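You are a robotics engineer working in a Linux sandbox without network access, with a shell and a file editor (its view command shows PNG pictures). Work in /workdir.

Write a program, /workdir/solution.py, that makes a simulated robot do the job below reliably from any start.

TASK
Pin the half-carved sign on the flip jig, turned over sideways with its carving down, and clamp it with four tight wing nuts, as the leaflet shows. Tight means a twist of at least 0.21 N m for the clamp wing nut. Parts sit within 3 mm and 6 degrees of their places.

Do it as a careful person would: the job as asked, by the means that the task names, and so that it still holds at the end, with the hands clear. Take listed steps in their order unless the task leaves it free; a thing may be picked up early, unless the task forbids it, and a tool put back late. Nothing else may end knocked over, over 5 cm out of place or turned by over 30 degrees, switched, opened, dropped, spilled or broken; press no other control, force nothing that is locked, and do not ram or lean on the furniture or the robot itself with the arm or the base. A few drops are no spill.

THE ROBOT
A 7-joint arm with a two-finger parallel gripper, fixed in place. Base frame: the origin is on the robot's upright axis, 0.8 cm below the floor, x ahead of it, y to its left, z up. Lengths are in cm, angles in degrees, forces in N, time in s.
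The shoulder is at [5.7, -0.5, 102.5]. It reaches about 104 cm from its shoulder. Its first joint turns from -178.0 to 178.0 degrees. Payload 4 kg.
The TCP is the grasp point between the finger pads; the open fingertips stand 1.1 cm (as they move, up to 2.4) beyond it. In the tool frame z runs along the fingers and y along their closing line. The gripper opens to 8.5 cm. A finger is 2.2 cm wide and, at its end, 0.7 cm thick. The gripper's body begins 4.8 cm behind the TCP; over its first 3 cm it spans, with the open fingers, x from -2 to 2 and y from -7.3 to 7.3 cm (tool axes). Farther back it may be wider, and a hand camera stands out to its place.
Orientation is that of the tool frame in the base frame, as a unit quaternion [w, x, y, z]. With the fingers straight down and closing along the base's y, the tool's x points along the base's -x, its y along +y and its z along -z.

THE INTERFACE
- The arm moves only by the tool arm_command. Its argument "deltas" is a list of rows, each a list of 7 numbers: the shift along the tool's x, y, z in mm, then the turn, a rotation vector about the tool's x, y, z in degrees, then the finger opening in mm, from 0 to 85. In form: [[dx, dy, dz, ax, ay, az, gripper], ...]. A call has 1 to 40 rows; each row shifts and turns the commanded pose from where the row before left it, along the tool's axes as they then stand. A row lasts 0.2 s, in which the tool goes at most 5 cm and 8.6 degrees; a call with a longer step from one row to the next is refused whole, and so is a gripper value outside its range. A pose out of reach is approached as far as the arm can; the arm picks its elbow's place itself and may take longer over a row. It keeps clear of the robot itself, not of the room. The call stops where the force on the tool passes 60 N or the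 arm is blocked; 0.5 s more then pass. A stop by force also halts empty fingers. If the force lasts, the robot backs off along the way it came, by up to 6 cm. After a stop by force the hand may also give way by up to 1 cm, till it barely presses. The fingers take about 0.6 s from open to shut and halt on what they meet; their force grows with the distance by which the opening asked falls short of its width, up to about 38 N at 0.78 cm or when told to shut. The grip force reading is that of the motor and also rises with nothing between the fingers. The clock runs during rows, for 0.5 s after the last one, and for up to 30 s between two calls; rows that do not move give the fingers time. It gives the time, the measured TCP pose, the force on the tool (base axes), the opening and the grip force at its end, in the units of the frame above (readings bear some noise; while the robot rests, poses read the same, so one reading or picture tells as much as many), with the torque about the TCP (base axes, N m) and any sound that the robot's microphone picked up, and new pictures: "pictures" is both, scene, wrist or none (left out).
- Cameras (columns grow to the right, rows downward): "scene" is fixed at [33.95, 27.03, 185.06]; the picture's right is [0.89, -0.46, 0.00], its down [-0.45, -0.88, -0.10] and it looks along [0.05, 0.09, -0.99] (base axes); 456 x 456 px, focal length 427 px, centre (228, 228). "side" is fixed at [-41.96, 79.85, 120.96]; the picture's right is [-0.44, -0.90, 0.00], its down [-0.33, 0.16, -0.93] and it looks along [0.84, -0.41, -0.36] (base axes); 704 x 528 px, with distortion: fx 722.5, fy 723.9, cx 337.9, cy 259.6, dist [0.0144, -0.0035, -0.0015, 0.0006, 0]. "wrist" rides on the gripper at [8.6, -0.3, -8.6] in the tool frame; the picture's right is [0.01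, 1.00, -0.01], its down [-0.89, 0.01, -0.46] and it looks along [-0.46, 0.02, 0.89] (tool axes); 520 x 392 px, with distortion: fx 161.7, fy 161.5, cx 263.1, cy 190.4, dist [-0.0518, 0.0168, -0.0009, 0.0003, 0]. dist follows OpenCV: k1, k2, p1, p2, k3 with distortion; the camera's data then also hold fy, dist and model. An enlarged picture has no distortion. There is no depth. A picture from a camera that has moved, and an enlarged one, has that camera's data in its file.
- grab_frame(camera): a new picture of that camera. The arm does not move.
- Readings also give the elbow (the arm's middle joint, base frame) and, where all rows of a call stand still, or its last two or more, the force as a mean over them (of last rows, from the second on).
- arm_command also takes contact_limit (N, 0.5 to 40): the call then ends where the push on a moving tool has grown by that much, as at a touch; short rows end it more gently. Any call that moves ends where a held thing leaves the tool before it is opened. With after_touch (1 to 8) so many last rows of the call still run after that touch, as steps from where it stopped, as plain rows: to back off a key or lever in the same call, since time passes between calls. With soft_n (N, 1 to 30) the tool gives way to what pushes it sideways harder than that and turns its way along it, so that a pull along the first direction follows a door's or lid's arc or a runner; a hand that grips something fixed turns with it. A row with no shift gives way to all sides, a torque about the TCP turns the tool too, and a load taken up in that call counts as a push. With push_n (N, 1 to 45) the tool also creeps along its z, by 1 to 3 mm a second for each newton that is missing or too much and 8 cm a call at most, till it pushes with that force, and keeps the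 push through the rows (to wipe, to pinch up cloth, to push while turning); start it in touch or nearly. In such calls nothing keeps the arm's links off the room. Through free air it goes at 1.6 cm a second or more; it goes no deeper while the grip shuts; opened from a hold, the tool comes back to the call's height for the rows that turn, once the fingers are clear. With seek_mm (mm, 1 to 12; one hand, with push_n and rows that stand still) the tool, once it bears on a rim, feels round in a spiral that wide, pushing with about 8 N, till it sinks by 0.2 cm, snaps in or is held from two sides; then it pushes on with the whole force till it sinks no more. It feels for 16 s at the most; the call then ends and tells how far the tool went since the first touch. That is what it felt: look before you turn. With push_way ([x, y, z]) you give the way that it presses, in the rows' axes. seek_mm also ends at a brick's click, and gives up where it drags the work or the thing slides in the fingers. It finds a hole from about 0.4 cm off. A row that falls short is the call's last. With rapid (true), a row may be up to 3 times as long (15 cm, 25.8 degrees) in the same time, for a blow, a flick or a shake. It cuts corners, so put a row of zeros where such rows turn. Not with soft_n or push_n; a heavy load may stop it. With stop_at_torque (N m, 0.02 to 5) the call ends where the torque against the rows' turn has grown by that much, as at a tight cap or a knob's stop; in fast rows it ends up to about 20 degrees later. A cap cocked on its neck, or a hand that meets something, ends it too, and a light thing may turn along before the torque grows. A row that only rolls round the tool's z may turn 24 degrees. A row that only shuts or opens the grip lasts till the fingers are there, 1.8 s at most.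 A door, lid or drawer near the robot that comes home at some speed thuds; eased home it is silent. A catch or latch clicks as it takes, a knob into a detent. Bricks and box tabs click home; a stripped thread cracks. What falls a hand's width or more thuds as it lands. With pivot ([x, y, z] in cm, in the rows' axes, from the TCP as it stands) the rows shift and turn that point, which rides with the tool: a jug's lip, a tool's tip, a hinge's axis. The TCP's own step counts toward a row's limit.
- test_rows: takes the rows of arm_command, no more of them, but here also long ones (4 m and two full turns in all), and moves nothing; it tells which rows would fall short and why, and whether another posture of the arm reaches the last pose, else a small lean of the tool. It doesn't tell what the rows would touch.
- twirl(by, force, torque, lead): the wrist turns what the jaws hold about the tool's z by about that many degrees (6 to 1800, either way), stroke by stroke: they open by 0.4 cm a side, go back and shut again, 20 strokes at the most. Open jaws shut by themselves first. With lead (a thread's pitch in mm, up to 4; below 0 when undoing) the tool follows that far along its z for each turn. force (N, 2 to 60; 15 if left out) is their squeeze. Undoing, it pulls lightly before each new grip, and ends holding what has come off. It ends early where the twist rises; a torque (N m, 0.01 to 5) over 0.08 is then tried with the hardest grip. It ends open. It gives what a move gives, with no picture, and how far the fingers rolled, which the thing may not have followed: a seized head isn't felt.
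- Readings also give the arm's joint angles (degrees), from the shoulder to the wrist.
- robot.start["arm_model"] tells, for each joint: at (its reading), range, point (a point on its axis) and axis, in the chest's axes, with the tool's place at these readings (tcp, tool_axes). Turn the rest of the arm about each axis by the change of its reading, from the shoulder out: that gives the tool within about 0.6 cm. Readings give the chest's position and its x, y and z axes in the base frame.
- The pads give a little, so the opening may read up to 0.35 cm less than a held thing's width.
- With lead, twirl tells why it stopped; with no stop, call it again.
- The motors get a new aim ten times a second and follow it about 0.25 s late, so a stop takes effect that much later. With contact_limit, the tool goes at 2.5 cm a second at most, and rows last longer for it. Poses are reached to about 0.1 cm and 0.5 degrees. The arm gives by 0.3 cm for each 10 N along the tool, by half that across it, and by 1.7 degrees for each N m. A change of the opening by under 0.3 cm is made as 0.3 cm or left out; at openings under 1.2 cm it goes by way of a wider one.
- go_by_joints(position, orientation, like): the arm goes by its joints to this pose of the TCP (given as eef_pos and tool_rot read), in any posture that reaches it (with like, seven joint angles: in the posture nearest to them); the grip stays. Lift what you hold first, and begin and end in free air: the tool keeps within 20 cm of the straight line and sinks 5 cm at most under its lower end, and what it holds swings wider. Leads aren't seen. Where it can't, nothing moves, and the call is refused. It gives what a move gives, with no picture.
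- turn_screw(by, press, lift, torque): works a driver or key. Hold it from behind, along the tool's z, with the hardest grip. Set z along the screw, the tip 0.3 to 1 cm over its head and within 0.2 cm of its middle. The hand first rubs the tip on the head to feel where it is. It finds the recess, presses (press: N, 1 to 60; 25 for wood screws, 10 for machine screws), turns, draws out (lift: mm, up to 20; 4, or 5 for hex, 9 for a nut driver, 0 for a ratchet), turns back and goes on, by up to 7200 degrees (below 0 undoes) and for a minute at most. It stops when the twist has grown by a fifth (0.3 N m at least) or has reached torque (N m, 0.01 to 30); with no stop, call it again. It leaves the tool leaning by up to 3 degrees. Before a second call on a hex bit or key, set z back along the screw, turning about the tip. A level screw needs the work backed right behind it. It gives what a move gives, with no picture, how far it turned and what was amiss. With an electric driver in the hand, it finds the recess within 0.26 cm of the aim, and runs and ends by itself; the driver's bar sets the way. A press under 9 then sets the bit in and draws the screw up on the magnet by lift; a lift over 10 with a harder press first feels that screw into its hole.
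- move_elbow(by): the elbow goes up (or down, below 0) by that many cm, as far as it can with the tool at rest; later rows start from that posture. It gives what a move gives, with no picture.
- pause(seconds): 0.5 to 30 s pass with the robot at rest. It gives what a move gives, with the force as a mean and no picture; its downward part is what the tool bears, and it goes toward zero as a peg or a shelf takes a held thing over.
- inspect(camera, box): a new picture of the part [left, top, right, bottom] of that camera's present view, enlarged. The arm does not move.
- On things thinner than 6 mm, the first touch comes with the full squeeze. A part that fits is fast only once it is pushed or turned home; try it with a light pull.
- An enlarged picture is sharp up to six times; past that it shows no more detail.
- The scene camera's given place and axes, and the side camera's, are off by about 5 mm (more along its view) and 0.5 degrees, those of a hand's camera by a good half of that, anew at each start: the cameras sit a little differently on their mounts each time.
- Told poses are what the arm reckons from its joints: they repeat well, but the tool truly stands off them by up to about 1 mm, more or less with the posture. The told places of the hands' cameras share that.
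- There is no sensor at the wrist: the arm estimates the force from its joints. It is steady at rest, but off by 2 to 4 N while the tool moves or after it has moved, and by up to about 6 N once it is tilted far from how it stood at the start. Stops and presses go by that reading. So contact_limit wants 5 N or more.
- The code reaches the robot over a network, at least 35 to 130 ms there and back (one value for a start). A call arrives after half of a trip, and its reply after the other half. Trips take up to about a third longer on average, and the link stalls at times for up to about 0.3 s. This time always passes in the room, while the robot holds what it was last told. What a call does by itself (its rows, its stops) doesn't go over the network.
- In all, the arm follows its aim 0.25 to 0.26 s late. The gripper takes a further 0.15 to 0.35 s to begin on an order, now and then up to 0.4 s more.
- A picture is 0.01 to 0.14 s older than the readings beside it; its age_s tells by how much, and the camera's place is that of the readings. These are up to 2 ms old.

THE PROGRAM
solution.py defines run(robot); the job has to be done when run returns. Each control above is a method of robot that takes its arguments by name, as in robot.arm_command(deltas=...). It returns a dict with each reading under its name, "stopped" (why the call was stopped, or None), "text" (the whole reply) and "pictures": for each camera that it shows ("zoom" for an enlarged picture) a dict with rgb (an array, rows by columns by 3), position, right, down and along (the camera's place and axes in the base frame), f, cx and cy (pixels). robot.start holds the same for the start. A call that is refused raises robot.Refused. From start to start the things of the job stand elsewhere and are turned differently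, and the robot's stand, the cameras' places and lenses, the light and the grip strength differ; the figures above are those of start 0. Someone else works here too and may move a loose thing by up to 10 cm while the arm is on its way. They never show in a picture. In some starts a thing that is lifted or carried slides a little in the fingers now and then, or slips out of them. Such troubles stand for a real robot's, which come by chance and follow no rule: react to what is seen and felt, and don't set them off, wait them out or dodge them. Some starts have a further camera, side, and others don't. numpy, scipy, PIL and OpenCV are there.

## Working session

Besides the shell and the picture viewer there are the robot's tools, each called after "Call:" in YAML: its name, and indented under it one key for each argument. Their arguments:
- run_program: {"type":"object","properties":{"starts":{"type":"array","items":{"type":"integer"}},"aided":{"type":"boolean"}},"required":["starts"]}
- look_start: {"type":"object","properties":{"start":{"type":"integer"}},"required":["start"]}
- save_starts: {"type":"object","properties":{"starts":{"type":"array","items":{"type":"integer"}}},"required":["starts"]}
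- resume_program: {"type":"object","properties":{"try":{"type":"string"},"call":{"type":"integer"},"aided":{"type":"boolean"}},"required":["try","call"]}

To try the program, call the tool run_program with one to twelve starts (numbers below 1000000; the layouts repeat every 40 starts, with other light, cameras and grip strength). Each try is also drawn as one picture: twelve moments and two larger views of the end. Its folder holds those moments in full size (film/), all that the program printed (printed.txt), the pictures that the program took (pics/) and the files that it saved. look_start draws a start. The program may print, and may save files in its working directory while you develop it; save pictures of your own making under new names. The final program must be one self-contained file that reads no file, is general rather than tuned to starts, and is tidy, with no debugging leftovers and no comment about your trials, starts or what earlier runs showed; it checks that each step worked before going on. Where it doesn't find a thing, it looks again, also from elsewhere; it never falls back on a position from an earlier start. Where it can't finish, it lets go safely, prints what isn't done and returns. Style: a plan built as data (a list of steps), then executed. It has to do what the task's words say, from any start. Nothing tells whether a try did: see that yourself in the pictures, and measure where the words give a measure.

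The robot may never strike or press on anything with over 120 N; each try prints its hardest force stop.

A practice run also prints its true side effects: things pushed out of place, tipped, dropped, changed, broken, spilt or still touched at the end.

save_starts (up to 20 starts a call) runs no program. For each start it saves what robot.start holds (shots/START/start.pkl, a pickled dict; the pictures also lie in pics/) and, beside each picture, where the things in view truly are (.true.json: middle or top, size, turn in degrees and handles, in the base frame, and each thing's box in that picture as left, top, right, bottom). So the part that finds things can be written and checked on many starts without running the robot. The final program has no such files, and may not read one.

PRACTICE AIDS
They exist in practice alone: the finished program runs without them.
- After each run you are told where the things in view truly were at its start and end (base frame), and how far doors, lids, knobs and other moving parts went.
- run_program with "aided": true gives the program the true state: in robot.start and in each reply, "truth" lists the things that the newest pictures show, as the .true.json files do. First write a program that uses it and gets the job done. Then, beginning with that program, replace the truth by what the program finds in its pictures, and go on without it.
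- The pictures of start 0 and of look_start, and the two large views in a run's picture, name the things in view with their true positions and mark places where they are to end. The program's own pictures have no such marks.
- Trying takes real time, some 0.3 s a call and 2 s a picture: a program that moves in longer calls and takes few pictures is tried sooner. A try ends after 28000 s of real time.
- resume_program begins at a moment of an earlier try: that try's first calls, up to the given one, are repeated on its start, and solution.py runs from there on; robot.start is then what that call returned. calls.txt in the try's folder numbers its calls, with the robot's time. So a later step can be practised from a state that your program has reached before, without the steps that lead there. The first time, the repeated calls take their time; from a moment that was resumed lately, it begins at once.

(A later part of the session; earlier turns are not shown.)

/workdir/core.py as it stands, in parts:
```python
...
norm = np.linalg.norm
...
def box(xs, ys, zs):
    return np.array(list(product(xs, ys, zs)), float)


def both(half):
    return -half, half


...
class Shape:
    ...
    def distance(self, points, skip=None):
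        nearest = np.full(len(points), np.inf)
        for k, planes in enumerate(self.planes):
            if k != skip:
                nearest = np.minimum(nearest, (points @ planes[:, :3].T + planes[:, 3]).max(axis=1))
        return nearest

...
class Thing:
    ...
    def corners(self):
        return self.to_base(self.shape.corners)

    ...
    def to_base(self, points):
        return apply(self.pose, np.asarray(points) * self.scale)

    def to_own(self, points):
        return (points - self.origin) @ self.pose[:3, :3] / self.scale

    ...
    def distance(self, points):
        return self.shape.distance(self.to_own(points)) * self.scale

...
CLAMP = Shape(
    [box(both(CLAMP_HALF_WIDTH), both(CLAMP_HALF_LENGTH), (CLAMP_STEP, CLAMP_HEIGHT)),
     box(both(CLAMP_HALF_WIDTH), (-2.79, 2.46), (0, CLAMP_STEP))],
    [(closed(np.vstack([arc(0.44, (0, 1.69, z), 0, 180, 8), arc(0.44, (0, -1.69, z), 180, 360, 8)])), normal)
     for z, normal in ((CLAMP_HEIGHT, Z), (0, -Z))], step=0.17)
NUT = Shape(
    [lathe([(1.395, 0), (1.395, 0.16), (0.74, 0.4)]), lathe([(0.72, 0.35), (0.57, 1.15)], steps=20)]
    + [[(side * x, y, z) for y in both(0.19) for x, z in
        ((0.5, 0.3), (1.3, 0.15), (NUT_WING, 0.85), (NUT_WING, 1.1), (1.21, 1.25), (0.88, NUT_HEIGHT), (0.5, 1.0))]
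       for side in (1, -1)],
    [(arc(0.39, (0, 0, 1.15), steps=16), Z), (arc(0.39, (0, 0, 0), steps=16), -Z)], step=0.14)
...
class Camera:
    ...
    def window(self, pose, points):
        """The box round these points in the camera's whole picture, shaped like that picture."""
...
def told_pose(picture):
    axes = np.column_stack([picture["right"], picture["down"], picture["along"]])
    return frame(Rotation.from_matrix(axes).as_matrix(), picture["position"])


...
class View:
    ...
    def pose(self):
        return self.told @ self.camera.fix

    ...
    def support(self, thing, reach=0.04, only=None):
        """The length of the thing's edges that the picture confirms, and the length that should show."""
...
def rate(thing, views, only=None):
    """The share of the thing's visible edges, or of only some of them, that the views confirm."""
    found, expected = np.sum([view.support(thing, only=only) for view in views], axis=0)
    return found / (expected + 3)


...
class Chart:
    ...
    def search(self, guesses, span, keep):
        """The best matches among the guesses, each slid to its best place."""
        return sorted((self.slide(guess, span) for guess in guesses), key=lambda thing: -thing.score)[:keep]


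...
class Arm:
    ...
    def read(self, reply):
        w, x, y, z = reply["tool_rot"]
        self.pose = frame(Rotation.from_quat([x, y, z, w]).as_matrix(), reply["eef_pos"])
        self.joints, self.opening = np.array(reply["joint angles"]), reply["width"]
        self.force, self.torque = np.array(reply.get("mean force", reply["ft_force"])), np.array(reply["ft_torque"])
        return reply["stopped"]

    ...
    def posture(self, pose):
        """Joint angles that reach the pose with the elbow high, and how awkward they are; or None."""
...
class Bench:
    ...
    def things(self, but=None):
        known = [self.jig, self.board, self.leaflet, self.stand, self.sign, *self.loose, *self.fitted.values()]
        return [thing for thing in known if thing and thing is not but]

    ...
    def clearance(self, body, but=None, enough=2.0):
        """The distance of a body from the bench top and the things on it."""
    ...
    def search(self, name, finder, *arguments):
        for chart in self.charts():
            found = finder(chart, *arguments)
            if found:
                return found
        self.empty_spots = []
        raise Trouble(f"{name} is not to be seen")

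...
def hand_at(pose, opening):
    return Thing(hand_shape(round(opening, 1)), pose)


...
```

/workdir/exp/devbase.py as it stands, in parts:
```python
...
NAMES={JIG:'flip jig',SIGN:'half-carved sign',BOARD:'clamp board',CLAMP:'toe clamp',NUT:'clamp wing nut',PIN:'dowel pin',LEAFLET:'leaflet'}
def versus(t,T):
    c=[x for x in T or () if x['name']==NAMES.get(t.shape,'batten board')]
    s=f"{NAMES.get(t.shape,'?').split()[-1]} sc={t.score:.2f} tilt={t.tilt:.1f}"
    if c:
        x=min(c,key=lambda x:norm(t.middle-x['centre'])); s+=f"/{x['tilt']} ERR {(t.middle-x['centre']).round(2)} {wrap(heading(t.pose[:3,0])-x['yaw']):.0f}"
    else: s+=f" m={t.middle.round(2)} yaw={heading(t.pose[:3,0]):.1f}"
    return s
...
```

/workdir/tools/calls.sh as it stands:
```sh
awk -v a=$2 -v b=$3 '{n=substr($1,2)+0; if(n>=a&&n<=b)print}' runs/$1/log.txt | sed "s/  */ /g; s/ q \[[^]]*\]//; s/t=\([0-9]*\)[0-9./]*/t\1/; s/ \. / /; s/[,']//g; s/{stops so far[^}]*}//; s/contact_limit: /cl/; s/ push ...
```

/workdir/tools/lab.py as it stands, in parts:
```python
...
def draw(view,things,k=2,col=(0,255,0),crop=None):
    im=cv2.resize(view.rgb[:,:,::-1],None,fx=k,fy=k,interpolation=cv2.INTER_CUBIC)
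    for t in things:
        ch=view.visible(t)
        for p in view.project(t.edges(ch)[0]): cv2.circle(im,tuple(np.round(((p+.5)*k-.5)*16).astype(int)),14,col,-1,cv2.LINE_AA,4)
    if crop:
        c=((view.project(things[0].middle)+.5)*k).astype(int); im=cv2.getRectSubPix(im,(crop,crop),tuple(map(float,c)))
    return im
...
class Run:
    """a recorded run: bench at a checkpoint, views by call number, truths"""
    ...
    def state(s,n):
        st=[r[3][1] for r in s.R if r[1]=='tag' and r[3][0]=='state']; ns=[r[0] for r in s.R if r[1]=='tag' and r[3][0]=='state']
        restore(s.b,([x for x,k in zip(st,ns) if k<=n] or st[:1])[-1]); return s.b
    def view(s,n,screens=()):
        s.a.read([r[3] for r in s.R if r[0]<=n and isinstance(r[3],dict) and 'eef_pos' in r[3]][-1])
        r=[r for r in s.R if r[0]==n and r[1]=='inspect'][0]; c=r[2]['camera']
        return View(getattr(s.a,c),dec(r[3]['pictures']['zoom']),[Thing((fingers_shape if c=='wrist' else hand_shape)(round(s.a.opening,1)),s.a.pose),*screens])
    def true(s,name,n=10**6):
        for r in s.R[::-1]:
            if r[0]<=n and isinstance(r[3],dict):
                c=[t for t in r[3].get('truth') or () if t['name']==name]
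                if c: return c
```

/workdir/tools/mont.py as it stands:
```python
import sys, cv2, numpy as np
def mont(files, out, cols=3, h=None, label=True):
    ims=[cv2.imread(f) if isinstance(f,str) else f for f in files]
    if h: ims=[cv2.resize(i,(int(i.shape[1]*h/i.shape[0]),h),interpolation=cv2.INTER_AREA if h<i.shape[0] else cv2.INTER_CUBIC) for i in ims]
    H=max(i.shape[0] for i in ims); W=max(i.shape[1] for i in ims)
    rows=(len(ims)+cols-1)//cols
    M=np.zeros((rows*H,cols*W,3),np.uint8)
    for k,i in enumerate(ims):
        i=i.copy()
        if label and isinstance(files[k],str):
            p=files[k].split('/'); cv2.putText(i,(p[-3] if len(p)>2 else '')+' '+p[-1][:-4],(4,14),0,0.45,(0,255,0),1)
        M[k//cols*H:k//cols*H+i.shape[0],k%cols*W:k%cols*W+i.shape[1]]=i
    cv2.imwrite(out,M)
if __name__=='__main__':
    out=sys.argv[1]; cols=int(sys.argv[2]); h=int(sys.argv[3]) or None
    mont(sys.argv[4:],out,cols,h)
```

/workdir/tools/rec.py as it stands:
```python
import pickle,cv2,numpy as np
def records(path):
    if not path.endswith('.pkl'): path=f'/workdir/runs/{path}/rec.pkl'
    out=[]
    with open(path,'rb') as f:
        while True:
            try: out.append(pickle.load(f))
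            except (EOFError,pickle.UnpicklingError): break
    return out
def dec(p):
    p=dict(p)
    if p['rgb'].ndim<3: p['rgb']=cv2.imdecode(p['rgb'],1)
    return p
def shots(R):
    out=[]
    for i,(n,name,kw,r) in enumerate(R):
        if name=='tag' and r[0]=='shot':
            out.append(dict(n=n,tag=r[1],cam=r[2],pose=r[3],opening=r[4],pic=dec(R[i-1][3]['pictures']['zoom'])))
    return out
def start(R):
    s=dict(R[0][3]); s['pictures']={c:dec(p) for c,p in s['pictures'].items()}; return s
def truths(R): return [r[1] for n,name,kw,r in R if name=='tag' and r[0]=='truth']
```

View /workdir/view/m.png

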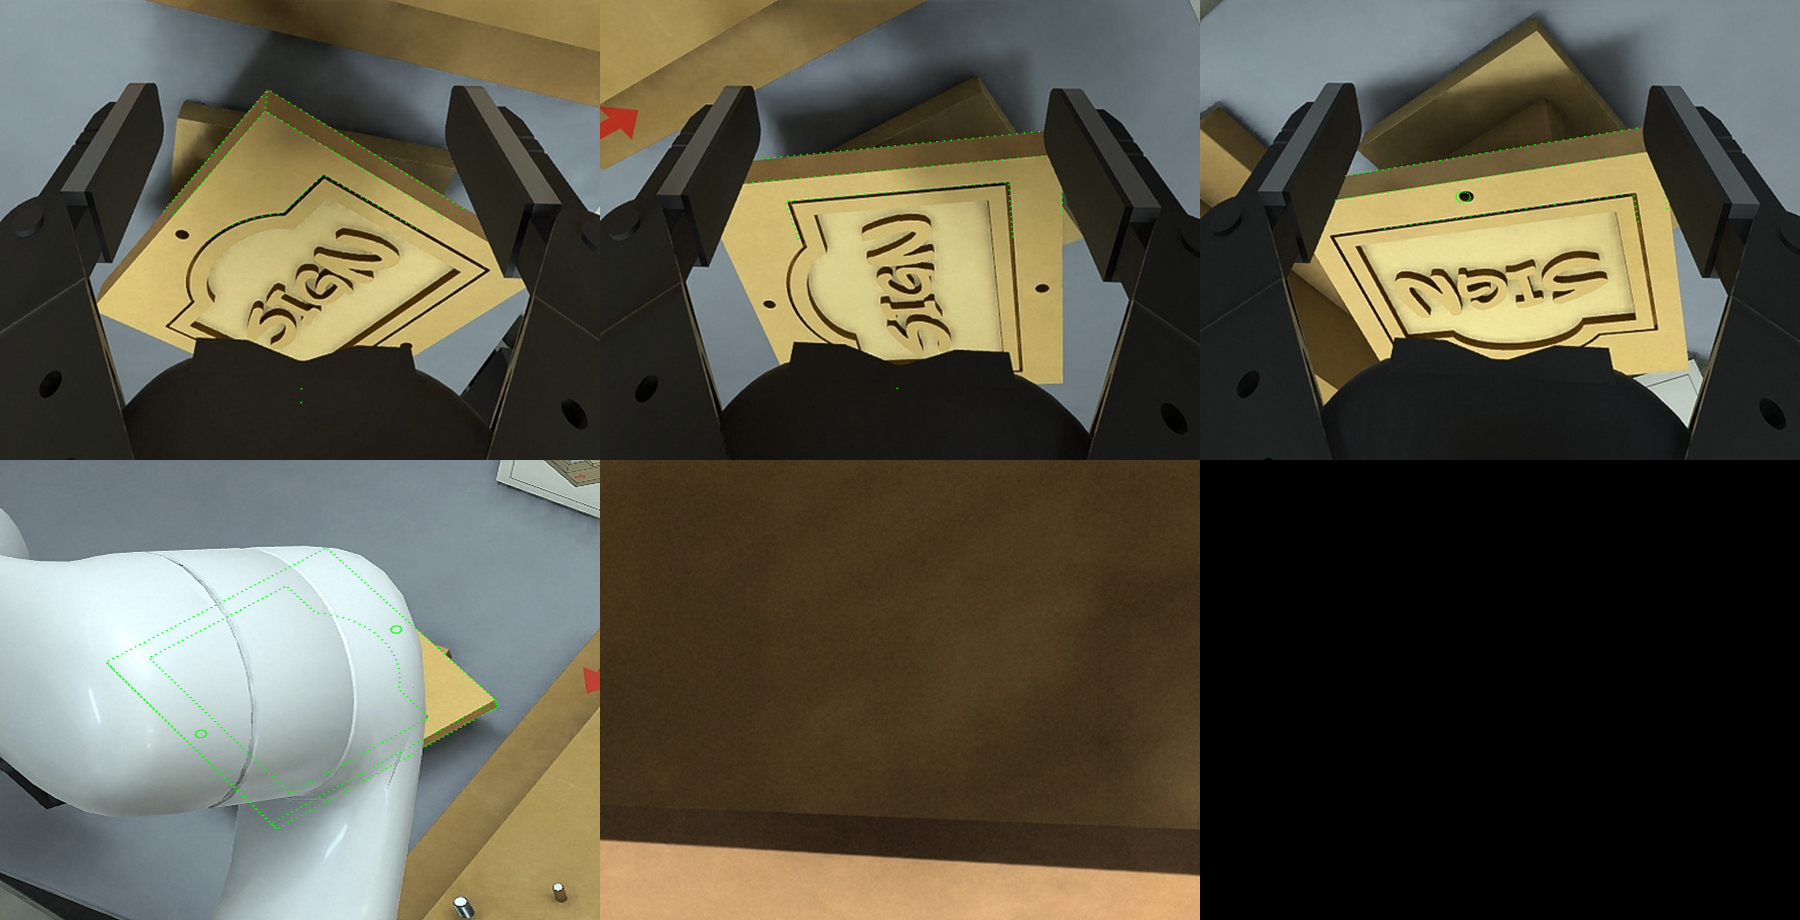

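```bash
cd /workdir && cat > /tmp/s2.py <<'E'
exec(open('/workdir/tools/lab.py').read())
ims=[]
for name,n0,n,sh in (('031_start80',239,242,CLAMP),('031_start85',344,347,NUT)):
    r=Run(name,n0); b=r.b; v=r.view(n); c=min([p for p in b.loose if p.shape is sh],key=lambda p:norm(p.middle-r.a.pose[:3,3]))
    v=r.view(n,b.things(c)); print(name,rate(c,[v]),v.support(c),versus(c,r.true(NAMES[sh],n0)),versus(c,r.true(NAMES[sh],n))); ims.append(cv2.resize(draw(v,[c],2),(450,340)))
for name,n0 in (('031_start82',300),('031_start90',670)):
    r=Run(name,n0); b=r.b; n1=[x[0] for x in r.R if x[1]=='inspect' and x[2]['camera']=='scene' and x[2]['box'][2]-x[2]['box'][0]>400 and x[0]<n0][-1]
    T=r.true('clamp wing nut',n1)
    for p in b.loose:
        if p.shape is NUT:
            print(name,versus(p,T),p.middle)
            if min(norm((p.middle-t['centre'])[:2]) for t in T)>1:
                t=[t for t in T if all(norm((q.middle-t['centre'])[:2])>1 for q in r.state(60).loose)][0]; print(t)
                for c in (p.middle,np.array(t['centre'])):
                    w=r.a.scene.window(told_pose(r.a.scene.lens),c+box(both(6.5),both(6.5),[0]))
                    x=min([x for x in r.R if x[1]=='inspect' and x[2]['camera']=='scene' and x[0]<n0],key=lambda x:np.abs(np.array(x[2]['box'])-w).sum())
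                    ims.append(cv2.resize(draw(r.view(x[0]),[p],2),(450,340)))
cv2.imwrite('view/m.png',np.vstack([np.hstack(ims[:3]),np.hstack(ims[3:6])]))
E
python3 /tmp/s2.py
```

```text
031_start80 0.010950569145737976 (np.float64(2.1503370205427), np.float64(193.36760353954966)) clamp sc=0.90 tilt=2.2/0 ERR [-0.13 -0.1  -0.04] 0 clamp sc=0.90 tilt=2.2/0 ERR [ 1.77 -2.4  -0.04] -1
031_start85 0.003612912440033042 (np.float64(0.6235131959603244), np.float64(169.57910517051502)) nut sc=0.69 tilt=0.1/0 ERR [ 0.04  0.07 -0.03] -0 nut sc=0.69 tilt=0.1/0 ERR [ 0.04  0.07 -0.03] -0
031_start82 nut sc=0.74 tilt=0.5/0 ERR [ 0.12  0.03 -0.13] 0 [52.721 21.534 76.275]
031_start82 nut sc=0.73 tilt=0.3/0 ERR [ 0.11 -0.03 -0.13] -180 [48.014 26.369 76.274]
031_start82 nut sc=0.48 tilt=83.3/0 ERR [ 4.32 11.58 -1.  ] -122 [52.216 37.984 75.395]
{'name': 'clamp wing nut', 'centre': [68.4, 18.4, 74.6], 'size': [3.0, 2.4, 1.3], 'yaw': -173.0, 'tilt': 0, 'foot_top_z': [74.0, 75.3]}
031_start82 nut sc=0.47 tilt=114.6/0 ERR [-5.68 13.85  2.07] -115 [67.624 37.455 76.666]
{'name': 'clamp wing nut', 'centre': [68.4, 18.4, 74.6], 'size': [3.0, 2.4, 1.3], 'yaw': -173.0, 'tilt': 0, 'foot_top_z': [74.0, 75.3]}
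031_start90 nut sc=0.49 tilt=91.4/0 ERR [-6.8  10.89  0.63] 93 [67.9   38.394 74.927]
{'name': 'clamp wing nut', 'centre': [60.3, 11.7, 74.3], 'size': [3.0, 2.4, 1.3], 'yaw': 92.0, 'tilt': 0, 'foot_top_z': [73.6, 74.9]}
031_start90 nut sc=0.00 tilt=22.9/0 ERR [10.28 10.83  0.4 ] -91 [60.078 30.727 76.4  ]
{'name': 'clamp wing nut', 'centre': [60.3, 11.7, 74.3], 'size': [3.0, 2.4, 1.3], 'yaw': 92.0, 'tilt': 0, 'foot_top_z': [73.6, 74.9]}
```

View /workdir/view/m.png

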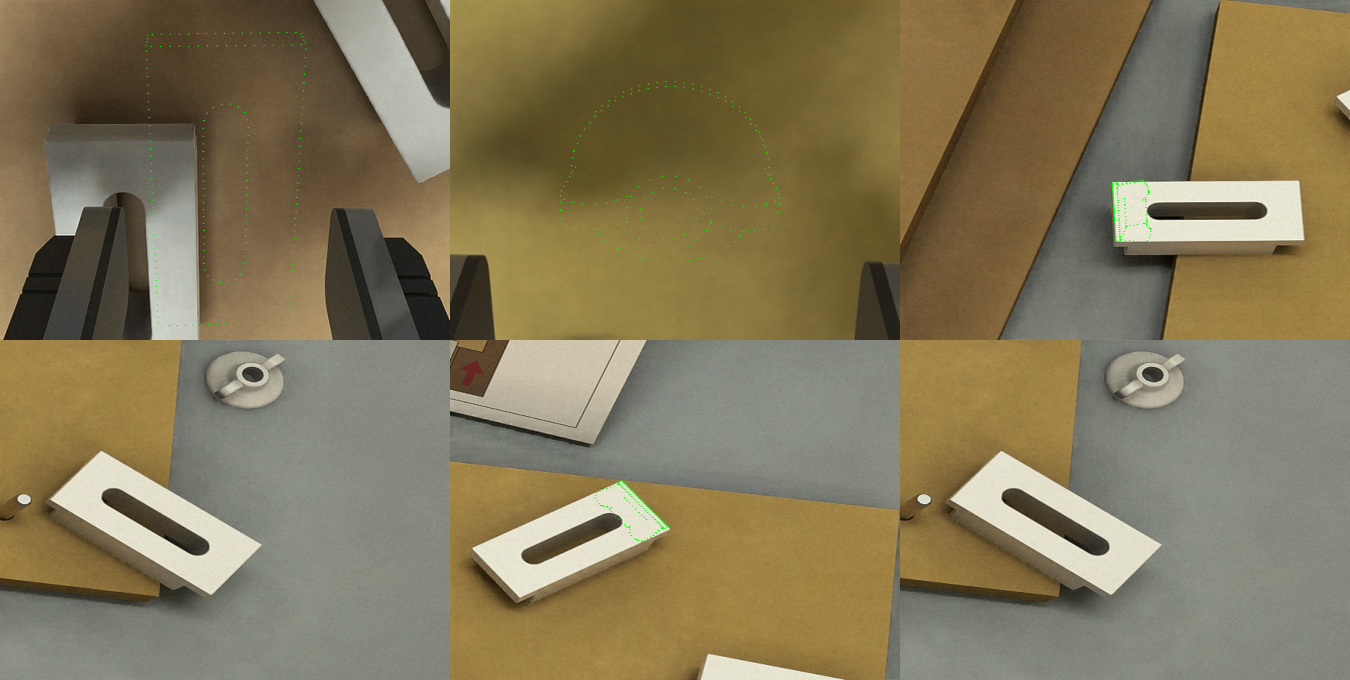

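```bash
cd /workdir && cat src/75_clamps.py src/80_nuts.py
```

```text
# ---------------------------------------------------------------- clamps

def clamp_yaw(stud):
    """The turn against the jig that points a clamp's long toe at the sign."""
    return 180 if stud[1] > 0 else 0


def clamp_seat(jig, stud):
    """Where a clamp belongs, with a hair of play to the sign."""
    return jig.place((*stud, 0)) @ turn(Z, clamp_yaw(stud)) @ shift(-0.06 * Y)


def clamp_is_true(bench, stud, across, angle):
    """Measure a clamp against the jig; tell whether it is within so many cm and degrees of its seat."""
    clamp, side = bench.fitted[CLAMP, stud], heading(bench.arm.pose[:3, 0])
    for sides in ([side], [side - 90, side + 90]):
        view = view_from(bench, clamp.middle, sides, clamp.radius + 1, but=clamp)
        jig = look_at_jig(bench, clamp.origin, [clamp])
        seen = fit_around(clamp, [view], slack(0.4, 0.02, 0.5, 5), 1.2)
        if seen.score > SURE[CLAMP] - 0.1:
            bench.fitted[CLAMP, stud] = seen
            off = inv(clamp_seat(jig, stud)) @ seen.pose
            DEBUG('clamp', seen.score, off[:3, 3], turn_vector(np.eye(4), off))
            return norm(off[:2, 3]) < across and abs(heading(off[:3, 0])) < angle
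    if (NUT, stud) not in bench.fitted:
        del bench.fitted[CLAMP, stud]
    raise Trouble("a clamp doesn't lie flat over its stud")


def set_clamp(bench, stud):
    """Bring the held clamp, which is over its stud, to its seat and let go of it."""
    seat = clamp_seat(bench.jig, stud)
    pose = bench.arm.leaned(seat @ inv(bench.held.pose), seat[:3, 3])
    lift = 0.1 + seat[2, 3] - bench.held.at(pose @ bench.held.pose).corners[:, 2].min()
    bench.arm.settle(shift(lift * Z) @ pose, [bench.held.origin])
    bench.fitted[CLAMP, stud] = bench.held.at(seat)
    let_go(bench)


def thread_clamp(bench, stud):
    """Fetch a clamp and lower it over a stud, a little back from the sign."""
    arm, mouth = bench.arm, np.array([*stud, STUD_HEIGHT]) + 0.45 * np.sign(stud[1]) * Y
    go(bench, arm.drawn_in(shift((STUD_HEIGHT + 2) * Z) @ fetch(bench, CLAMP, [clamp_seat(bench.jig, stud)])))
    for seek in (0, 2, 3):
        pose = line_up(bench, mouth, clamp_yaw(stud))
        if seek:
            arm.press(8, seek=seek)
        floor = pose[2, 3] - STUD_HEIGHT * bench.scale
        arm.reach(shift((floor + 0.3 - arm.aim[2, 3]) * Z) @ arm.aim, 0.2)
        if arm.pose[2, 3] < floor + 0.7:
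            return
        DEBUG('clamp stuck', seek, arm.pose[2, 3] - floor)
        arm.move(shift(2 * Z) @ pose, 0.6)
    raise Trouble("a clamp doesn't go over its stud")


def fit_clamp(bench, stud):
    """Put a clamp over a stud, with its long toe on the sign."""
    if (CLAMP, stud) not in bench.fitted:
        thread_clamp(bench, stud)
        set_clamp(bench, stud)
    for _ in range(3):
        if clamp_is_true(bench, stud, 0.16, 3):
            return
        clamp = bench.fitted.pop((CLAMP, stud))
        bench.loose.append(clamp)
        grasp(bench, clamp)
        set_clamp(bench, stud)
    raise Trouble("a clamp doesn't stay in its place")


# ---------------------------------------------------------------- wing nuts

TIGHT = 0.42  # N m over the twist of the running nut; twice what is asked, as the reading is rough
CLEAR_OF_WINGS = 4.2  # the opening at which the fingers can turn round a nut
WING_PLAY = 20  # degrees by which the wings lag behind the fingers that turn them


def roll(angle, rows, sink=0.0):
    """Rows that roll the tool clockwise, as seen from behind, while it sinks along its axis."""
    return [[0, 0, sink / rows, 0, 0, angle / rows]] * rows


def is_on_thread(arm):
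    """Pull lightly at the nut that the hand bears on; tell whether it holds."""
    start = arm.pose[2, 3]
    for _ in range(8):
        arm.command([[0, 0, -0.15, 0, 0, 0]] + roll(0, 2))
        if arm.force[2] < -5 or arm.pose[2, 3] > start + 0.2:
            break
    DEBUG('freedom', _, arm.pose[2, 3] - start, arm.force[2])
    holding = arm.force[2] < -5 or arm.pose[2, 3] < start + 0.2
    arm.command([[0, 0, 0.2 * holding, 0, 0, 0]])
    return holding


def start_nut(bench, stud):
    """Set a nut on a stud and give it its first turn."""
    arm, mouth = bench.arm, (*stud, STUD_HEIGHT)
    seats = [bench.jig.place(mouth) @ turn(Z, yaw) for yaw in range(0, 360, 15)]
    go(bench, shift(2 * Z) @ fetch(bench, NUT, seats, wound=110))
    for _ in range(3):
        pose = line_up(bench, mouth)
        arm.press(5)
        arm.command(arm.steering(pose, 5) + roll(240, 20), push_n=5, pivot=bench.held.origin.tolist(), stop_at_torque=0.5)
        DEBUG('started', arm.pose[:3, 3] - pose[:3, 3])
        if is_on_thread(arm):
            break
        arm.step(shift(2 * Z) @ arm.aim, 0.3)
        go(bench, shift(2 * Z) @ pose)
    else:
        raise Trouble("a nut doesn't take its thread")
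    check_grip(bench, NUT)
    nut = arm.pose @ bench.held.pose
    bench.fitted[NUT, stud] = bench.held.at(standing([*bench.jig.to_base(mouth)[:2], nut[2, 3]], heading(nut[:3, 0])))
    arm.grip(CLEAR_OF_WINGS)
    bench.held = None


def fork(arm, nut, over, wound=75):
    """The tool pose that has a nut's wings between the pads and the fingertips so many cm over its foot,
    with the arm's last joint wound to about this angle."""
    tips = nut.to_base(over * Z)
    poses = [arm.leaned(hand_down(tips + fingertip(1.4) * Z, heading(nut.pose[:3, 0]) - WING_PLAY + half), tips + 0.3 * Z)
             for half in (0, 180)]
    return min(poses, key=lambda pose: abs(arm.posture(pose)[0][6] - wound) if arm.posture(pose) else np.inf)


def over_clamp(bench, nut):
    return nut.origin[2] - bench.jig.to_base(CLAMP_HEIGHT * Z)[2]


def follow_nut(bench, nut):
    """Note how far the hand has turned a nut on."""
    turned = (heading(nut.pose[:3, 0]) - heading(bench.arm.pose[:3, 0]) - WING_PLAY - 5) % 180 + 5
    nut.pose = shift(-min(PITCH * nut.scale * turned / 360, over_clamp(bench, nut)) * Z) @ nut.pose @ turn(Z, -turned)


def tighten(bench, nut, running_twist):
    """Grip a nut hard and turn it on in small steps; tell whether it got tight.
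    The longer it resists, the harder the hand bears on it, so that the jig doesn't turn along."""
    arm = bench.arm
    pose = arm.leaned(hand_down(fork(arm, nut, 0.55)[:3, 3], heading(arm.pose[:3, 0]) + 14), nut.to_base(0.85 * Z))
    arm.step(pose)
    arm.settle(pose, [fingertip(1.4) * Z])
    arm.grip(0)
    if arm.opening < GRIP_WIDTHS[NUT][0] * nut.scale:
        raise Trouble("the fingers don't find a nut on its stud")
    twists, push, tight = [0.0], 10, False
    while not tight and len(twists) < (12 if np.mean(twists[-3:]) > 0.15 else 6) and arm.miss(pose) < 0.7:
        arm.command(arm.steering(pose, push) + roll(3, 1) + roll(0, 2), push_n=push)
        twists.append(arm.torque[2] - running_twist)
        tight = np.mean(twists[-2:]) > TIGHT or len(twists) > 7 and np.mean(twists[-6:]) > 0.7 * TIGHT
        push = min(push + 4 * int(twists[-1] > 0.2), 26)
    DEBUG('twists', twists, push, arm.opening, arm.pose[:3, 3] - pose[:3, 3])
    nut.pose = standing(nut.origin, heading(arm.pose[:3, 0]) + WING_PLAY)
    if push > 14:
        arm.command(arm.steering(pose, 10) + roll(0, 2), push_n=10)
    arm.command(roll(-6, 1) + arm.steering(pose, 2), push_n=2)
    return tight


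def wind_nut(bench, stud):
    """Run a nut down in half turns, with its wings loosely between the fingers, and tighten it."""
    arm, nut, running = bench.arm, bench.fitted[NUT, stud], [0.1]
    if arm.miss(fork(arm, nut, 0.6)) > 2:
        arm.grip(CLEAR_OF_WINGS)
        go(bench, fork(arm, nut, 0.6))
    for stroke in range(30):
        pose = fork(arm, nut, 0.6)
        back = (heading(pose[:3, 0]) - heading(arm.pose[:3, 0]) + 45) % 360 - 45
        arm.command([[0] * 6 + [CLEAR_OF_WINGS]] + roll(-back, int(abs(back) / 13) + 1))
        arm.step(pose)
        stopped = arm.command([[0] * 6 + [1.5 * nut.scale]] + roll(180, 15, PITCH * nut.scale / 2), stop_at_torque=0.3)
        follow_nut(bench, nut)
        if not stopped and arm.miss(pose) < 0.5 and arm.torque[2] < np.median(running) + 0.3 and len(running) < 17:
            running.append(arm.torque[2])
        elif tighten(bench, nut, np.median(running)):
            DEBUG('tight', stroke, over_clamp(bench, nut))
            return let_go(bench)
    raise Trouble("a nut doesn't get tight")


def look_at_nut(bench, stud):
    """Measure the nut on a stud from two sides."""
    nut, seat = bench.fitted[NUT, stud], bench.jig.to_base((*stud, CLAMP_HEIGHT))
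    side = heading(bench.arm.pose[:3, 0])
    views = [view_from(bench, nut.middle, sides, nut.radius + 1, 3, nut) for sides in ([side], [side - 90, side + 90])]
    guesses = [nut.at(standing(seat + up * Z, yaw)) for up in (0, 0.25, 0.5, 0.75) for yaw in range(0, 180, 20)]
    rough = best_of(fit(guess, views, slack(0.1, 0.3, 0, 10), 0.25) for guess in guesses)
    seen = bench.fitted[NUT, stud] = fit_around(rough, views, slack(0.3, 0.3, 0, 10), 0.4)
    DEBUG('nut', seen.score, seen.origin - seat); CHECK(seen)
    if seen.score < SURE[NUT] - 0.1:
        del bench.fitted[NUT, stud]
        raise Trouble("there is no nut on a stud")


def free_clamp(bench, stud):
    """Undo a nut by a part of a turn and set the clamp under it right."""
    arm, nut = bench.arm, bench.fitted[NUT, stud]
    arm.grip(CLEAR_OF_WINGS)
    go(bench, fork(arm, nut, 0.55, wound=-60))
    arm.grip(0)
    arm.command(arm.steering(arm.pose, 8) + roll(-20, 6) + roll(-100, 10), push_n=8)
    arm.press(2, arm.pose)
    let_go(bench)
    del bench.fitted[NUT, stud]
    try:
        fit_clamp(bench, stud)
    finally:
        bench.fitted[NUT, stud] = nut


def fit_nut(bench, stud):
    """Screw a wing nut down tight on a clamp."""
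    if (NUT, stud) in bench.fitted:
        look_at_nut(bench, stud)
    else:
        start_nut(bench, stud)
    wind_nut(bench, stud)
    if abs(over_clamp(bench, bench.fitted[NUT, stud])) > 0.25:
        look_at_nut(bench, stud)
    if over_clamp(bench, bench.fitted[NUT, stud]) > 0.3:
        raise Trouble("a nut has jammed short of its clamp")
    if not clamp_is_true(bench, stud, 0.27, 5):
        free_clamp(bench, stud)
        raise Trouble("a clamp had shifted under its nut")
```

```bash
cd /workdir && cat > tools/stat.py <<'E'
import re,glob,sys,numpy as np,collections
D=collections.defaultdict(list)
for f in sum((glob.glob(f'runs/{p}*/log.txt') for p in sys.argv[1:]),[]):
    mode=None
    for l in open(f):
        if '# found' in l: mode='found'
        elif '# examined' in l: mode='exam'
        elif '# STATE' in l: mode=None
        m=re.search(r'CHECK (\w+) sc=([\d.]+) tilt=([\d.]+)/(\d+) ERR \[(.*?)\]',l)
        if m and mode:
            e=np.array(m[5].split(),float); ok=np.linalg.norm(e[:2])<1.2
            D[mode,m[1],'true' if ok else 'FALSE','odd' if float(m[3])>15 else 'flat'].append(float(m[2]))
for k in sorted(D): print(k,len(D[k]),np.percentile(D[k],[0,2,10,50,90,100]).round(2))
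E
python3 tools/stat.py 027 028 030 031
```

```text
('exam', 'clamp', 'FALSE', 'flat') 2 [0.49 0.49 0.49 0.5  0.51 0.51]
('exam', 'clamp', 'FALSE', 'odd') 5 [0.18 0.18 0.2  0.34 0.37 0.38]
('exam', 'clamp', 'true', 'flat') 98 [0.76 0.8  0.85 0.91 0.94 0.96]
('exam', 'clamp', 'true', 'odd') 14 [0.27 0.27 0.43 0.8  0.85 0.89]
('exam', 'nut', 'FALSE', 'flat') 1 [0.45 0.45 0.45 0.45 0.45 0.45]
('exam', 'nut', 'FALSE', 'odd') 2 [0.07 0.07 0.08 0.1  0.12 0.13]
('exam', 'nut', 'true', 'flat') 100 [0.62 0.63 0.67 0.74 0.78 0.82]
('exam', 'nut', 'true', 'odd') 5 [0.54 0.55 0.57 0.65 0.74 0.74]
('exam', 'pin', 'FALSE', 'flat') 11 [0.03 0.04 0.07 0.11 0.15 0.16]
('exam', 'pin', 'FALSE', 'odd') 57 [0.   0.   0.04 0.23 0.58 0.77]
('exam', 'pin', 'true', 'flat') 82 [0.62 0.63 0.68 0.75 0.82 0.9 ]
('exam', 'pin', 'true', 'odd') 25 [0.46 0.48 0.56 0.64 0.79 0.83]
('found', 'clamp', 'FALSE', 'flat') 1 [0.9 0.9 0.9 0.9 0.9 0.9]
('found', 'clamp', 'FALSE', 'odd') 5 [0.6  0.6  0.6  0.64 0.67 0.68]
('found', 'clamp', 'true', 'flat') 702 [0.73 0.79 0.82 0.89 0.95 0.97]
('found', 'clamp', 'true', 'odd') 37 [0.69 0.69 0.7  0.71 0.91 0.93]
('found', 'nut', 'FALSE', 'flat') 1 [0.66 0.66 0.66 0.66 0.66 0.66]
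('found', 'nut', 'FALSE', 'odd') 14 [0.47 0.47 0.48 0.6  0.62 0.62]
('found', 'nut', 'true', 'flat') 749 [0.56 0.61 0.64 0.7  0.77 0.84]
('found', 'nut', 'true', 'odd') 47 [0.47 0.49 0.51 0.64 0.72 0.89]
('found', 'pin', 'FALSE', 'flat') 12 [0.47 0.48 0.5  0.55 0.61 0.61]
('found', 'pin', 'FALSE', 'odd') 57 [0.46 0.46 0.48 0.66 0.76 0.81]
('found', 'pin', 'true', 'flat') 105 [0.5  0.55 0.63 0.73 0.79 0.89]
('found', 'pin', 'true', 'odd') 16 [0.47 0.48 0.54 0.84 0.87 0.91]
```

```bash
cd /workdir && cat > tools/margins.py <<'E'
import re,glob,sys,numpy as np,collections
D=collections.defaultdict(list)
num=r'-?\d+\.?\d*(?:e-?\d+)?'
for f in sum((glob.glob(f'runs/{p}*/log.txt') for p in sys.argv[1:]),[]):
    for l in open(f):
        m=re.match(r'\[(\d+)\] # (jig|sign|whole|held|on jig|clamp|nut|proud|freedom|tight|slid|pinch|lift|there) (.*)',l)
        if m:
            v=list(map(float,re.findall(num,m[3].split('moved')[0])))
            for k in {'jig':(0,1),'sign':(0,1),'whole':(0,1),'on jig':(0,1),'freedom':(1,2),'tight':(0,1)}.get(m[2],(0,)): D[m[2],k].append((v[k],f[5:-8].replace('_start','/')+':'+m[1]))
for k in sorted(D):
    s=sorted(D[k]); print(k,len(s),np.percentile([x[0] for x in s],[5,50,95]).round(2),s[:3],s[-1])
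E
python3 tools/margins.py 030 031; grep -B12 -A1 "TROUBLE the jig" runs/030_start50/log.txt | cut -c1-210
```

```text
('clamp', 0) 123 [0.79 0.88 0.96] [(0.73, '030/5:500'), (0.74, '030/2:783'), (0.76, '031/82:506')] (0.96, '031/88:309')
('freedom', 1) 61 [-0.02  0.    0.03] [(-0.03, '031/90:520'), (-0.02, '030/1:841'), (-0.02, '031/85:565')] (0.44, '031/88:644')
('freedom', 2) 61 [-8.99 -6.17 -5.28] [(-9.39, '031/85:408'), (-9.28, '031/81:626'), (-9.11, '031/90:520')] (-0.49, '031/88:644')
('held', 0) 158 [0.62 0.71 0.86] [(0.55, '031/88:650'), (0.6, '030/5:432'), (0.6, '030/5:723')] (0.91, '031/86:318')
('jig', 0) 52 [0.79 0.84 0.88] [(0.25, '030/50:277'), (0.78, '030/50:333'), (0.78, '030/50:345')] (0.89, '031/88:220')
('jig', 1) 52 [0.59 0.75 0.78] [(0.25, '030/50:277'), (0.49, '031/81:193'), (0.53, '031/81:198')] (0.79, '031/90:249')
('lift', 0) 17 [0.1  1.09 1.94] [(0.1, '030/1:303'), (0.1, '031/84:168'), (0.45, '031/82:178')] (1.95, '031/85:204')
('on jig', 0) 17 [0.93 0.96 0.97] [(0.93, '030/18:269'), (0.93, '031/82:184'), (0.93, '031/84:175')] (0.97, '031/81:216')
('on jig', 1) 17 [0.89 0.9  0.91] [(0.88, '031/83:213'), (0.89, '030/6:223'), (0.89, '031/86:181')] (0.91, '031/88:239')
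('pinch', 0) 29 [1.25 1.8  2.62] [(1.2, '031/87:153'), (1.23, '031/86:154'), (1.27, '031/82:159')] (2.73, '031/89:258')
('proud', 0) 65 [-0.48 -0.08  0.07] [(-0.53, '030/15:161'), (-0.49, '030/15:228'), (-0.48, '030/15:491')] (0.16, '030/50:360')
('sign', 0) 80 [0.83 0.91 0.96] [(0.77, '030/2:341'), (0.8, '031/90:242'), (0.82, '031/90:249')] (0.97, '031/88:225')
('sign', 1) 80 [0.65 0.82 0.92] [(0.59, '031/87:162'), (0.61, '030/5:272'), (0.63, '030/2:336')] (0.96, '030/1:280')
('slid', 0) 7 [-0.04 -0.02  0.1 ] [(-0.04, '030/50:171'), (-0.03, '030/15:139'), (-0.03, '030/18:164')] (0.13, '030/1:192')
('tight', 0) 60 [ 9. 10. 14.] [(9.0, '030/2:552'), (9.0, '030/2:627'), (9.0, '030/2:702')] (15.0, '030/1:950')
('tight', 1) 60 [0.   0.   0.04] [(0.0, '030/1:625'), (0.0, '030/1:710'), (0.0, '030/1:809')] (0.09, '030/18:506')
('whole', 0) 302 [0.68 0.78 0.86] [(0.61, '030/5:519'), (0.62, '030/2:557'), (0.62, '031/80:439')] (0.89, '030/2:285')
('whole', 1) 302 [0.28 0.72 0.83] [(0.12, '031/83:619'), (0.13, '031/87:709'), (0.2, '030/50:847')] (0.89, '030/2:285')
[266]    . arm 2  t=416.6/458 [-0.05, 52.54, 80.8] F [-0.8, -4.7, 7.5] M [0.66, -0.61, 0.12] w 2.18 q [108, 68, -34, 94, 90, 97, -70]  {'stops so far': 1}
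[266] # pinch 2.18 2.56
[267]    . arm 21  t=421.6/464 [1.51, 53.33, 89.19] F [0.4, -2.7, -1.4] M [0.15, 0.34, 0.17] w 1.25 q [103, 56, -37, 96, 86, 95, -60]  {'stops so far': 1}
[268]    . arm 2  t=422.5/465 [1.34, 53.18, 89.87] F [0.0, -2.8, -1.5] M [-0.01, 0.43, 0.13] w 1.25 q [104, 57, -38, 96, 87, 97, -61]  {'stops so far': 1}
[270] # sign [0.94 0.91] moved [-0.05  0.21 -0.03] [-0.07  0.13 -0.24] cam [ 0.25 -0.16  0.03] [ 0.02  0.12 -0.05]
[270] # CHECK sign sc=0.00 tilt=26.1/26 ERR [-0.    0.17  0.22] -0
[271]    . arm 16  t=426.5/471 [1.29, 53.79, 108.56] F [-1.6, -0.2, -0.6] M [0.08, -0.28, -0.15] w 1.25 q [70, 45, -67, 54, 42, 102, 0]  {'stops so far': 1}
[272]    . arm 2  t=427.6/472 [1.37, 53.88, 113.59] F [-0.6, -1.0, -0.1] M [0.21, -0.12, -0.08] w 1.25 q [75, 44, -65, 42, 42, 110, 4]  {'stops so far': 1}
[273]    . go_ 0  t=431.4/477 [46.05, 36.2, 113.62] F [-0.7, -0.4, 0.0] M [0.06, -0.14, 0.02] w 1.25 q [44, 34, 4, 44, -2, 103, -45]  {'stops so far': 1}
[274]    . arm 2  t=432.4/478 [46.02, 36.25, 108.51] F [1.0, -1.7, 0.3] M [0.1, 0.1, 0.04] w 1.25 q [44, 32, 4, 55, -2, 93, -45]  {'stops so far': 1}
[275]    . arm 21  t=437.4/485 [40.06, 30.81, 84.3] F [-0.9, -1.8, 0.7] M [-0.65, -0.31, -0.42] w 1.25 q [-22, 79, -26, 122, -86, 62, 106]  {'stops so far': 1}
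[277] # jig [0.25 0.25] [0.56 0.07 0.  ]
[277] # TROUBLE the jig is not where it was
[277] # STATE trouble
```

```bash
cd /workdir && cat > tools/moves.py <<'E'
"""list every change of a thing's true place (other than by being held)"""
import sys; sys.path[:0]=['/workdir/tools']
from rec import records
import numpy as np
for name in sys.argv[1:]:
    name=name.replace('runs/',''); last={}; out=[]
    for r in records(name):
        if isinstance(r[3],dict):
            for t in r[3].get('truth') or ():
                if t['name'] in('flip jig','clamp board','batten board','leaflet'):
                    p=np.array([*t['centre'][:2],t['yaw']/10])
                    if t['name'] in last and np.abs(p-last[t['name']][0]).max()>.35: out.append(f"{t['name'].split()[0]} {last[t['name']][1]}-{r[0]} {((p-last[t['name']][0])*(1,1,10)).round(1)}")
                    last[t['name']]=p,r[0]
    print(name,out)
E
python3 tools/moves.py runs/030* runs/031*
```

```text
030_start1 []
030_start11 []
030_start13 []
030_start15 []
030_start18 []
030_start2 []
030_start47 []
030_start5 ['batten 257-258 [ 0.3 -0.5 -2. ]']
030_start50 ['flip 240-241 [ 1.4 -0.2 -5. ]', 'clamp 722-723 [ 0.2  0.5 -1. ]']
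030_start52 []
030_start6 []
030_start8 []
031_start80 []
031_start81 []
031_start82 []
031_start83 ['flip 51-52 [-1.6 -0.7  0. ]']
031_start84 []
031_start85 []
031_start86 []
031_start87 ['clamp 682-683 [-0.8  1.8 -6. ]']
031_start88 []
031_start89 []
031_start90 []
031_start91 []
```

```bash
cd /workdir && bash tools/calls.sh 030_start50 232 246 200; bash tools/calls.sh 031_start87 676 686 200; bash tools/calls.sh 030_start50 718 725 200
```

```text
[233] # sign [0.92 0.86] moved [-0.01 0.25 -0.18] [-0.11 -0.15 -0.42] cam [ 0.2 -0.02 0.04] [0.05 0.14 0.27]
[233] # CHECK sign sc=0.00 tilt34 ERR [-0.03 0.17 0.26] -1
[234] arm 16 t335 [3.02 53.91 108.59] F [-0.3 -2.0 0.1] M [0.1 -0.15 0.01] w 1.25 
[235] arm 2 t336 [2.97 53.85 113.62] F [-1.2 0.3 -2.1] M [-0.44 -0.17 -0.01] w 1.25 
[236] go_ 0 t345 [18.91 52.49 113.59] F [-2.1 -2.3 -0.1] M [0.48 -0.39 -0.14] w 1.25 
[237] arm 2 t346 [18.96 52.38 108.55] F [0.0 -1.0 -0.8] M [0.1 -0.07 0.0] w 1.25 
[238] arm 17 t350 [19.97 56.53 86.69] F [0.6 3.0 1.2] M [-0.25 -0.75 0.43] w 1.25 
[239] arm 19 t354 [20.71 56.3 80.42] F [2.9 0.8 11.0] M [-0.42 0.27 0.07] w 1.63 
[239] # down 1.63 2.09 [ 2.9 0.8 11. ]
[240] arm 2 t356 [20.7 56.38 80.81] F [3.2 0.3 2.4] M [-0.34 -0.48 0.02] w 3.14 {out of reach approached as far as the arm can: "row 1 (row 1: the arm cant take that pose from this posture; short by 0
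[241] arm 6 t358 [23.41 55.92 80.93] F [0.1 1.6 2.6] M [-0.19 -0.46 0.14] w 3.14 ! 6: the arm was blocked (hand on something outside); the {the wrist leant on something up to 29 N:  stops so far: 1}
[242] arm 24 t364 [22.05 51.66 108.52] F [-1.1 -2.2 2.1] M [0.18 -0.03 -0.09] w 3.14 {the wrist leant on something up to 4 N:  stops so far: 1}
[243] arm 2 t365 [22.01 51.66 108.52] F [-1.1 -1.6 2.0] M [0.14 -0.02 -0.05] w 8.51 
[244] arm 10 t368 [23.33 49.09 89.94] F [-0.1 -1.1 3.1] M [0.04 -0.09 0.04] w 8.51 
[245] arm 2 t369 [23.36 49.04 84.15] F [-1.4 -0.7 2.5] M [-0.06 -0.21 -0.05] w 8.51 
[676] arm 13 t1187 [67.26 -8.5 81.95] F [-0.3 1.6 0.4] M [-0.31 -0.02 -0.18] w 4.05 
[677] # examined [0.57 0.71]
[677] # CHECK nut sc=0.65 tilt65 ERR [-0.03 0.01 0.01] -2
[677] # STATE examined
[678] arm 2 t1192 [67.29 -8.52 81.96] F [-0.3 1.7 0.5] M [-0.32 -0.03 -0.17] w 4.05 
[679] arm 3 t1194 [68.1 -10.28 79.71] F [-0.7 1.2 -1.0] M [-0.22 -0.13 -0.22] w 4.05 
[681] arm 7 {cl7} t1196 [67.99 -10.06 76.98] F [-0.6 0.2 0.9] M [0.04 -0.03 -0.01] w 4.05 
[682] arm 3 {cl7} t1197 [67.93 -10.01 76.13] F [-1.0 -0.5 0.5] M [0.04 -0.2 -0.07] w 4.05 
[683] arm 2 t1198 [67.94 -9.96 76.18] F [-1.1 1.2 0.2] M [-0.28 -0.07 -0.15] w 2.07 
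[684] arm 5 t1200 [67.95 -10.01 78.71] F [-0.8 0.2 -0.8] M [-0.13 -0.15 -0.18] w 2.07 
[685] arm 4 t1203 [67.93 -9.94 89.86] F [-1.6 0.0 -1.3] M [0.04 -0.24 -0.3] w 2.07 
[686] arm 24 t1208 [67.41 7.88 89.94] F [1.8 2.3 -2.0] M [-0.21 0.02 -0.24] w 2.07 
[718] arm 10 t1191 [42.59 18.01 90.14] F [0.7 -2.2 0.6] M [0.07 0.16 0.03] w 4.29 
[719] arm 4 t1192 [42.62 18.01 79.62] F [1.1 -1.9 4.4] M [0.06 0.45 -0.01] w 4.29 
[721] arm 7 {cl7} t1194 [43.48 19.25 77.45] F [-0.2 -2.7 3.1] M [0.26 0.05 0.1] w 4.29 
[722] arm 3 {cl7} t1196 [43.8 19.62 76.88] F [-2.7 -3.6 4.2] M [-0.08 -0.09 -0.21] w 4.29 
[723] arm 2 t1197 [43.85 19.72 77.15] F [-1.5 -2.6 7.8] M [0.16 -0.04 -0.17] w 1.15 
[724] arm 5 t1199 [43.77 19.75 79.33] F [0.7 -0.4 2.5] M [-0.12 0.17 -0.02] w 1.15 
[725] arm 4 t1201 [43.77 19.66 90.01] F [0.1 -2.2 3.0] M [0.12 0.08 -0.15] w 1.15 
```

```bash
cd /workdir && grep -l "leant" runs/02[7-9]*/log.txt runs/03*/log.txt; grep -h "leant" runs/02[7-9]*/log.txt runs/03*/log.txt | cut -c1-330; python3 - <<'E'
exec(open('/workdir/tools/lab.py').read())
r=Run('030_start50',230); b=r.b
for x in r.R:
    if x[0] in(238,239,240,241) and x[1]=='arm_command':
        r.a.read(x[3]); h=hand_at(r.a.pose,3.1)
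        print(x[0],r.a.joints,r.a.pose[:3,2],r.a.pose[:3,0],x[3]['elbow'],'clear',b.clearance(h,b.sign),r.a.posture(r.a.pose))
        P=h.to_base(np.vstack([h.shape.points,h.shape.corners]))
        for t in (b.jig,*b.fitted.values()):
            d=h.distance(t.corners); print('   ',d.min(),h.to_own(t.corners[d.argmin()]),t.distance(P).min())
        if x[0]==241: print(x[3]['text'][:900])
print(r.a.hand)
E
```

```text
runs/027_start50/log.txt
runs/030_start50/log.txt
[178]    . arm 6  t=309.3/340 [23.27, 57.07, 80.94] F [-1.6, 1.1, 2.3] M [-0.29, -0.48, 0.21] w 3.04 q [48, 88, 4, 32, -64, 110, -142]  {'the wrist leant on something, up to 5 N': ''}
[240]    . arm 2  t=356.9/403 [20.7, 56.38, 80.81] F [3.2, 0.3, 2.4] M [-0.34, -0.48, 0.02] w 3.14 q [50, 85, 5, 41, -65, 107, -136]  {'out of reach, approached as far as the arm can': "row 1 (row 1: the arm can't take that pose from this posture; short by 0.0 cm and 5.0 degrees)", 'the wrist leant on something, up to 14 N': ''}
[241]    . arm 6  t=358.8/405 [23.41, 55.92, 80.93] F [0.1, 1.6, 2.6] M [-0.19, -0.46, 0.14] w 3.14 q [48, 87, 5, 34, -65, 111, -139] stopped in row 6: the arm was blocked (hand on something outside); the {'the wrist leant on something, up to 29 N': '', 'stops so far': 1}
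[242]    . arm 24  t=364.1/407 [22.05, 51.66, 108.52] F [-1.1, -2.2, 2.1] M [0.18, -0.03, -0.09] w 3.14 q [85, 34, 27, 55, -15, 94, -164]  {'the wrist leant on something, up to 4 N': '', 'stops so far': 1}
238 [  52.6   74.2    7.5   49.7  -63.7  105.2 -136.1] [-0.932  0.175 -0.316] [-0.185 -0.983 -0.001] [31.0, 31.92, 113.8] clear 2.0 (array([  50.032,   74.258,   -0.   ,   49.386,  -57.81 ,  102.211, -137.916]), np.float64(1.646566759220483))
    6.173519821298143 [ 17.974  -8.284 -10.232] 6.7569366259659915
    7.178826495644251 [  5.195 -11.879 -20.825] 6.564524092717348
    7.665438626960261 [ 17.103  -9.865 -14.812] 8.468528728665062
239 [  50.8   83.5    5.9   42.8  -64.1  105.9 -134.8] [-0.947  0.179 -0.265] [-0.187 -0.982  0.005] [32.78, 32.11, 107.18] clear 0.08490784892377112 (array([  49.047,   83.567,   -0.   ,   42.638,  -58.997,  103.596, -136.122]), np.float64(1.755960828349979))
    0.07114385056742867 [  0.19   -3.875 -20.565] 0.294386003076724
    2.742690959216941 [  4.845  -4.572 -22.513] 2.272640067689556
    4.871785119297428 [ 16.672  -6.726 -15.48 ] 6.055657691384726
240 [  50.3   84.8    4.9   41.   -64.8  107.3 -135.9] [-0.957  0.179 -0.228] [-0.185 -0.983  0.005] [33.21, 31.9, 106.19] clear -0.3232727088024774 (array([  48.912,   84.913,    0.   ,   40.791,  -60.566,  105.555, -136.86 ]), np.float64(1.9637868895997541))
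    -0.3351079407778208 [  0.317  -3.469 -20.633] 0.11805673522397342
    2.4280217862945896 [  4.977  -4.088 -22.595] 2.2285795865085323
    4.988605561212065 [ 16.789  -6.501 -15.622] 6.128533394135628
241 [  48.1   87.4    4.7   34.   -64.7  110.6 -139. ] [-0.957  0.18  -0.227] [-0.186 -0.983  0.002] [34.5, 30.9, 104.29] clear -0.8550316621987872 (array([  46.937,   87.507,   -0.   ,   33.855,  -60.51 ,  109.109, -139.846]), np.float64(2.368093667095283))
    -0.8663734782529828 [  0.348  -2.938 -17.933] 0.1875389024359606
    1.6297240454004616 [  5.198  -3.688 -19.63 ] 1.3493922805646712
    5.035437434793138 [ 16.835  -5.931 -12.949] 5.115931738434262
clock: 358.8
eef_pos: [23.41, 55.92, 80.93]
tool_rot: [-0.397, -0.499, 0.603, 0.478]
ft_force: [0.1, 1.6, 2.6]
ft_torque: [-0.19, -0.46, 0.14]
width: 3.14
finger_force: 0.1
joint angles: [48.1, 87.4, 4.7, 34.0, -64.7, 110.6, -139.0]
elbow: [34.5, 30.9, 104.29]
joints allow a turn about the tool's z of: [30.0, -320.0]
the wrist leant on something, up to 29 N
chest position: [-0.01, 0.01, 102.48]
chest axes: [[1.0, 0.0, 0.0001], [0.0, 1.0, 0.0], [-0.0001, 0.0, 1.0]]
stops so far: 1
stopped in row 6: the arm was blocked (hand on something outside); the commanded pose is now the measured one
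30.950005
```

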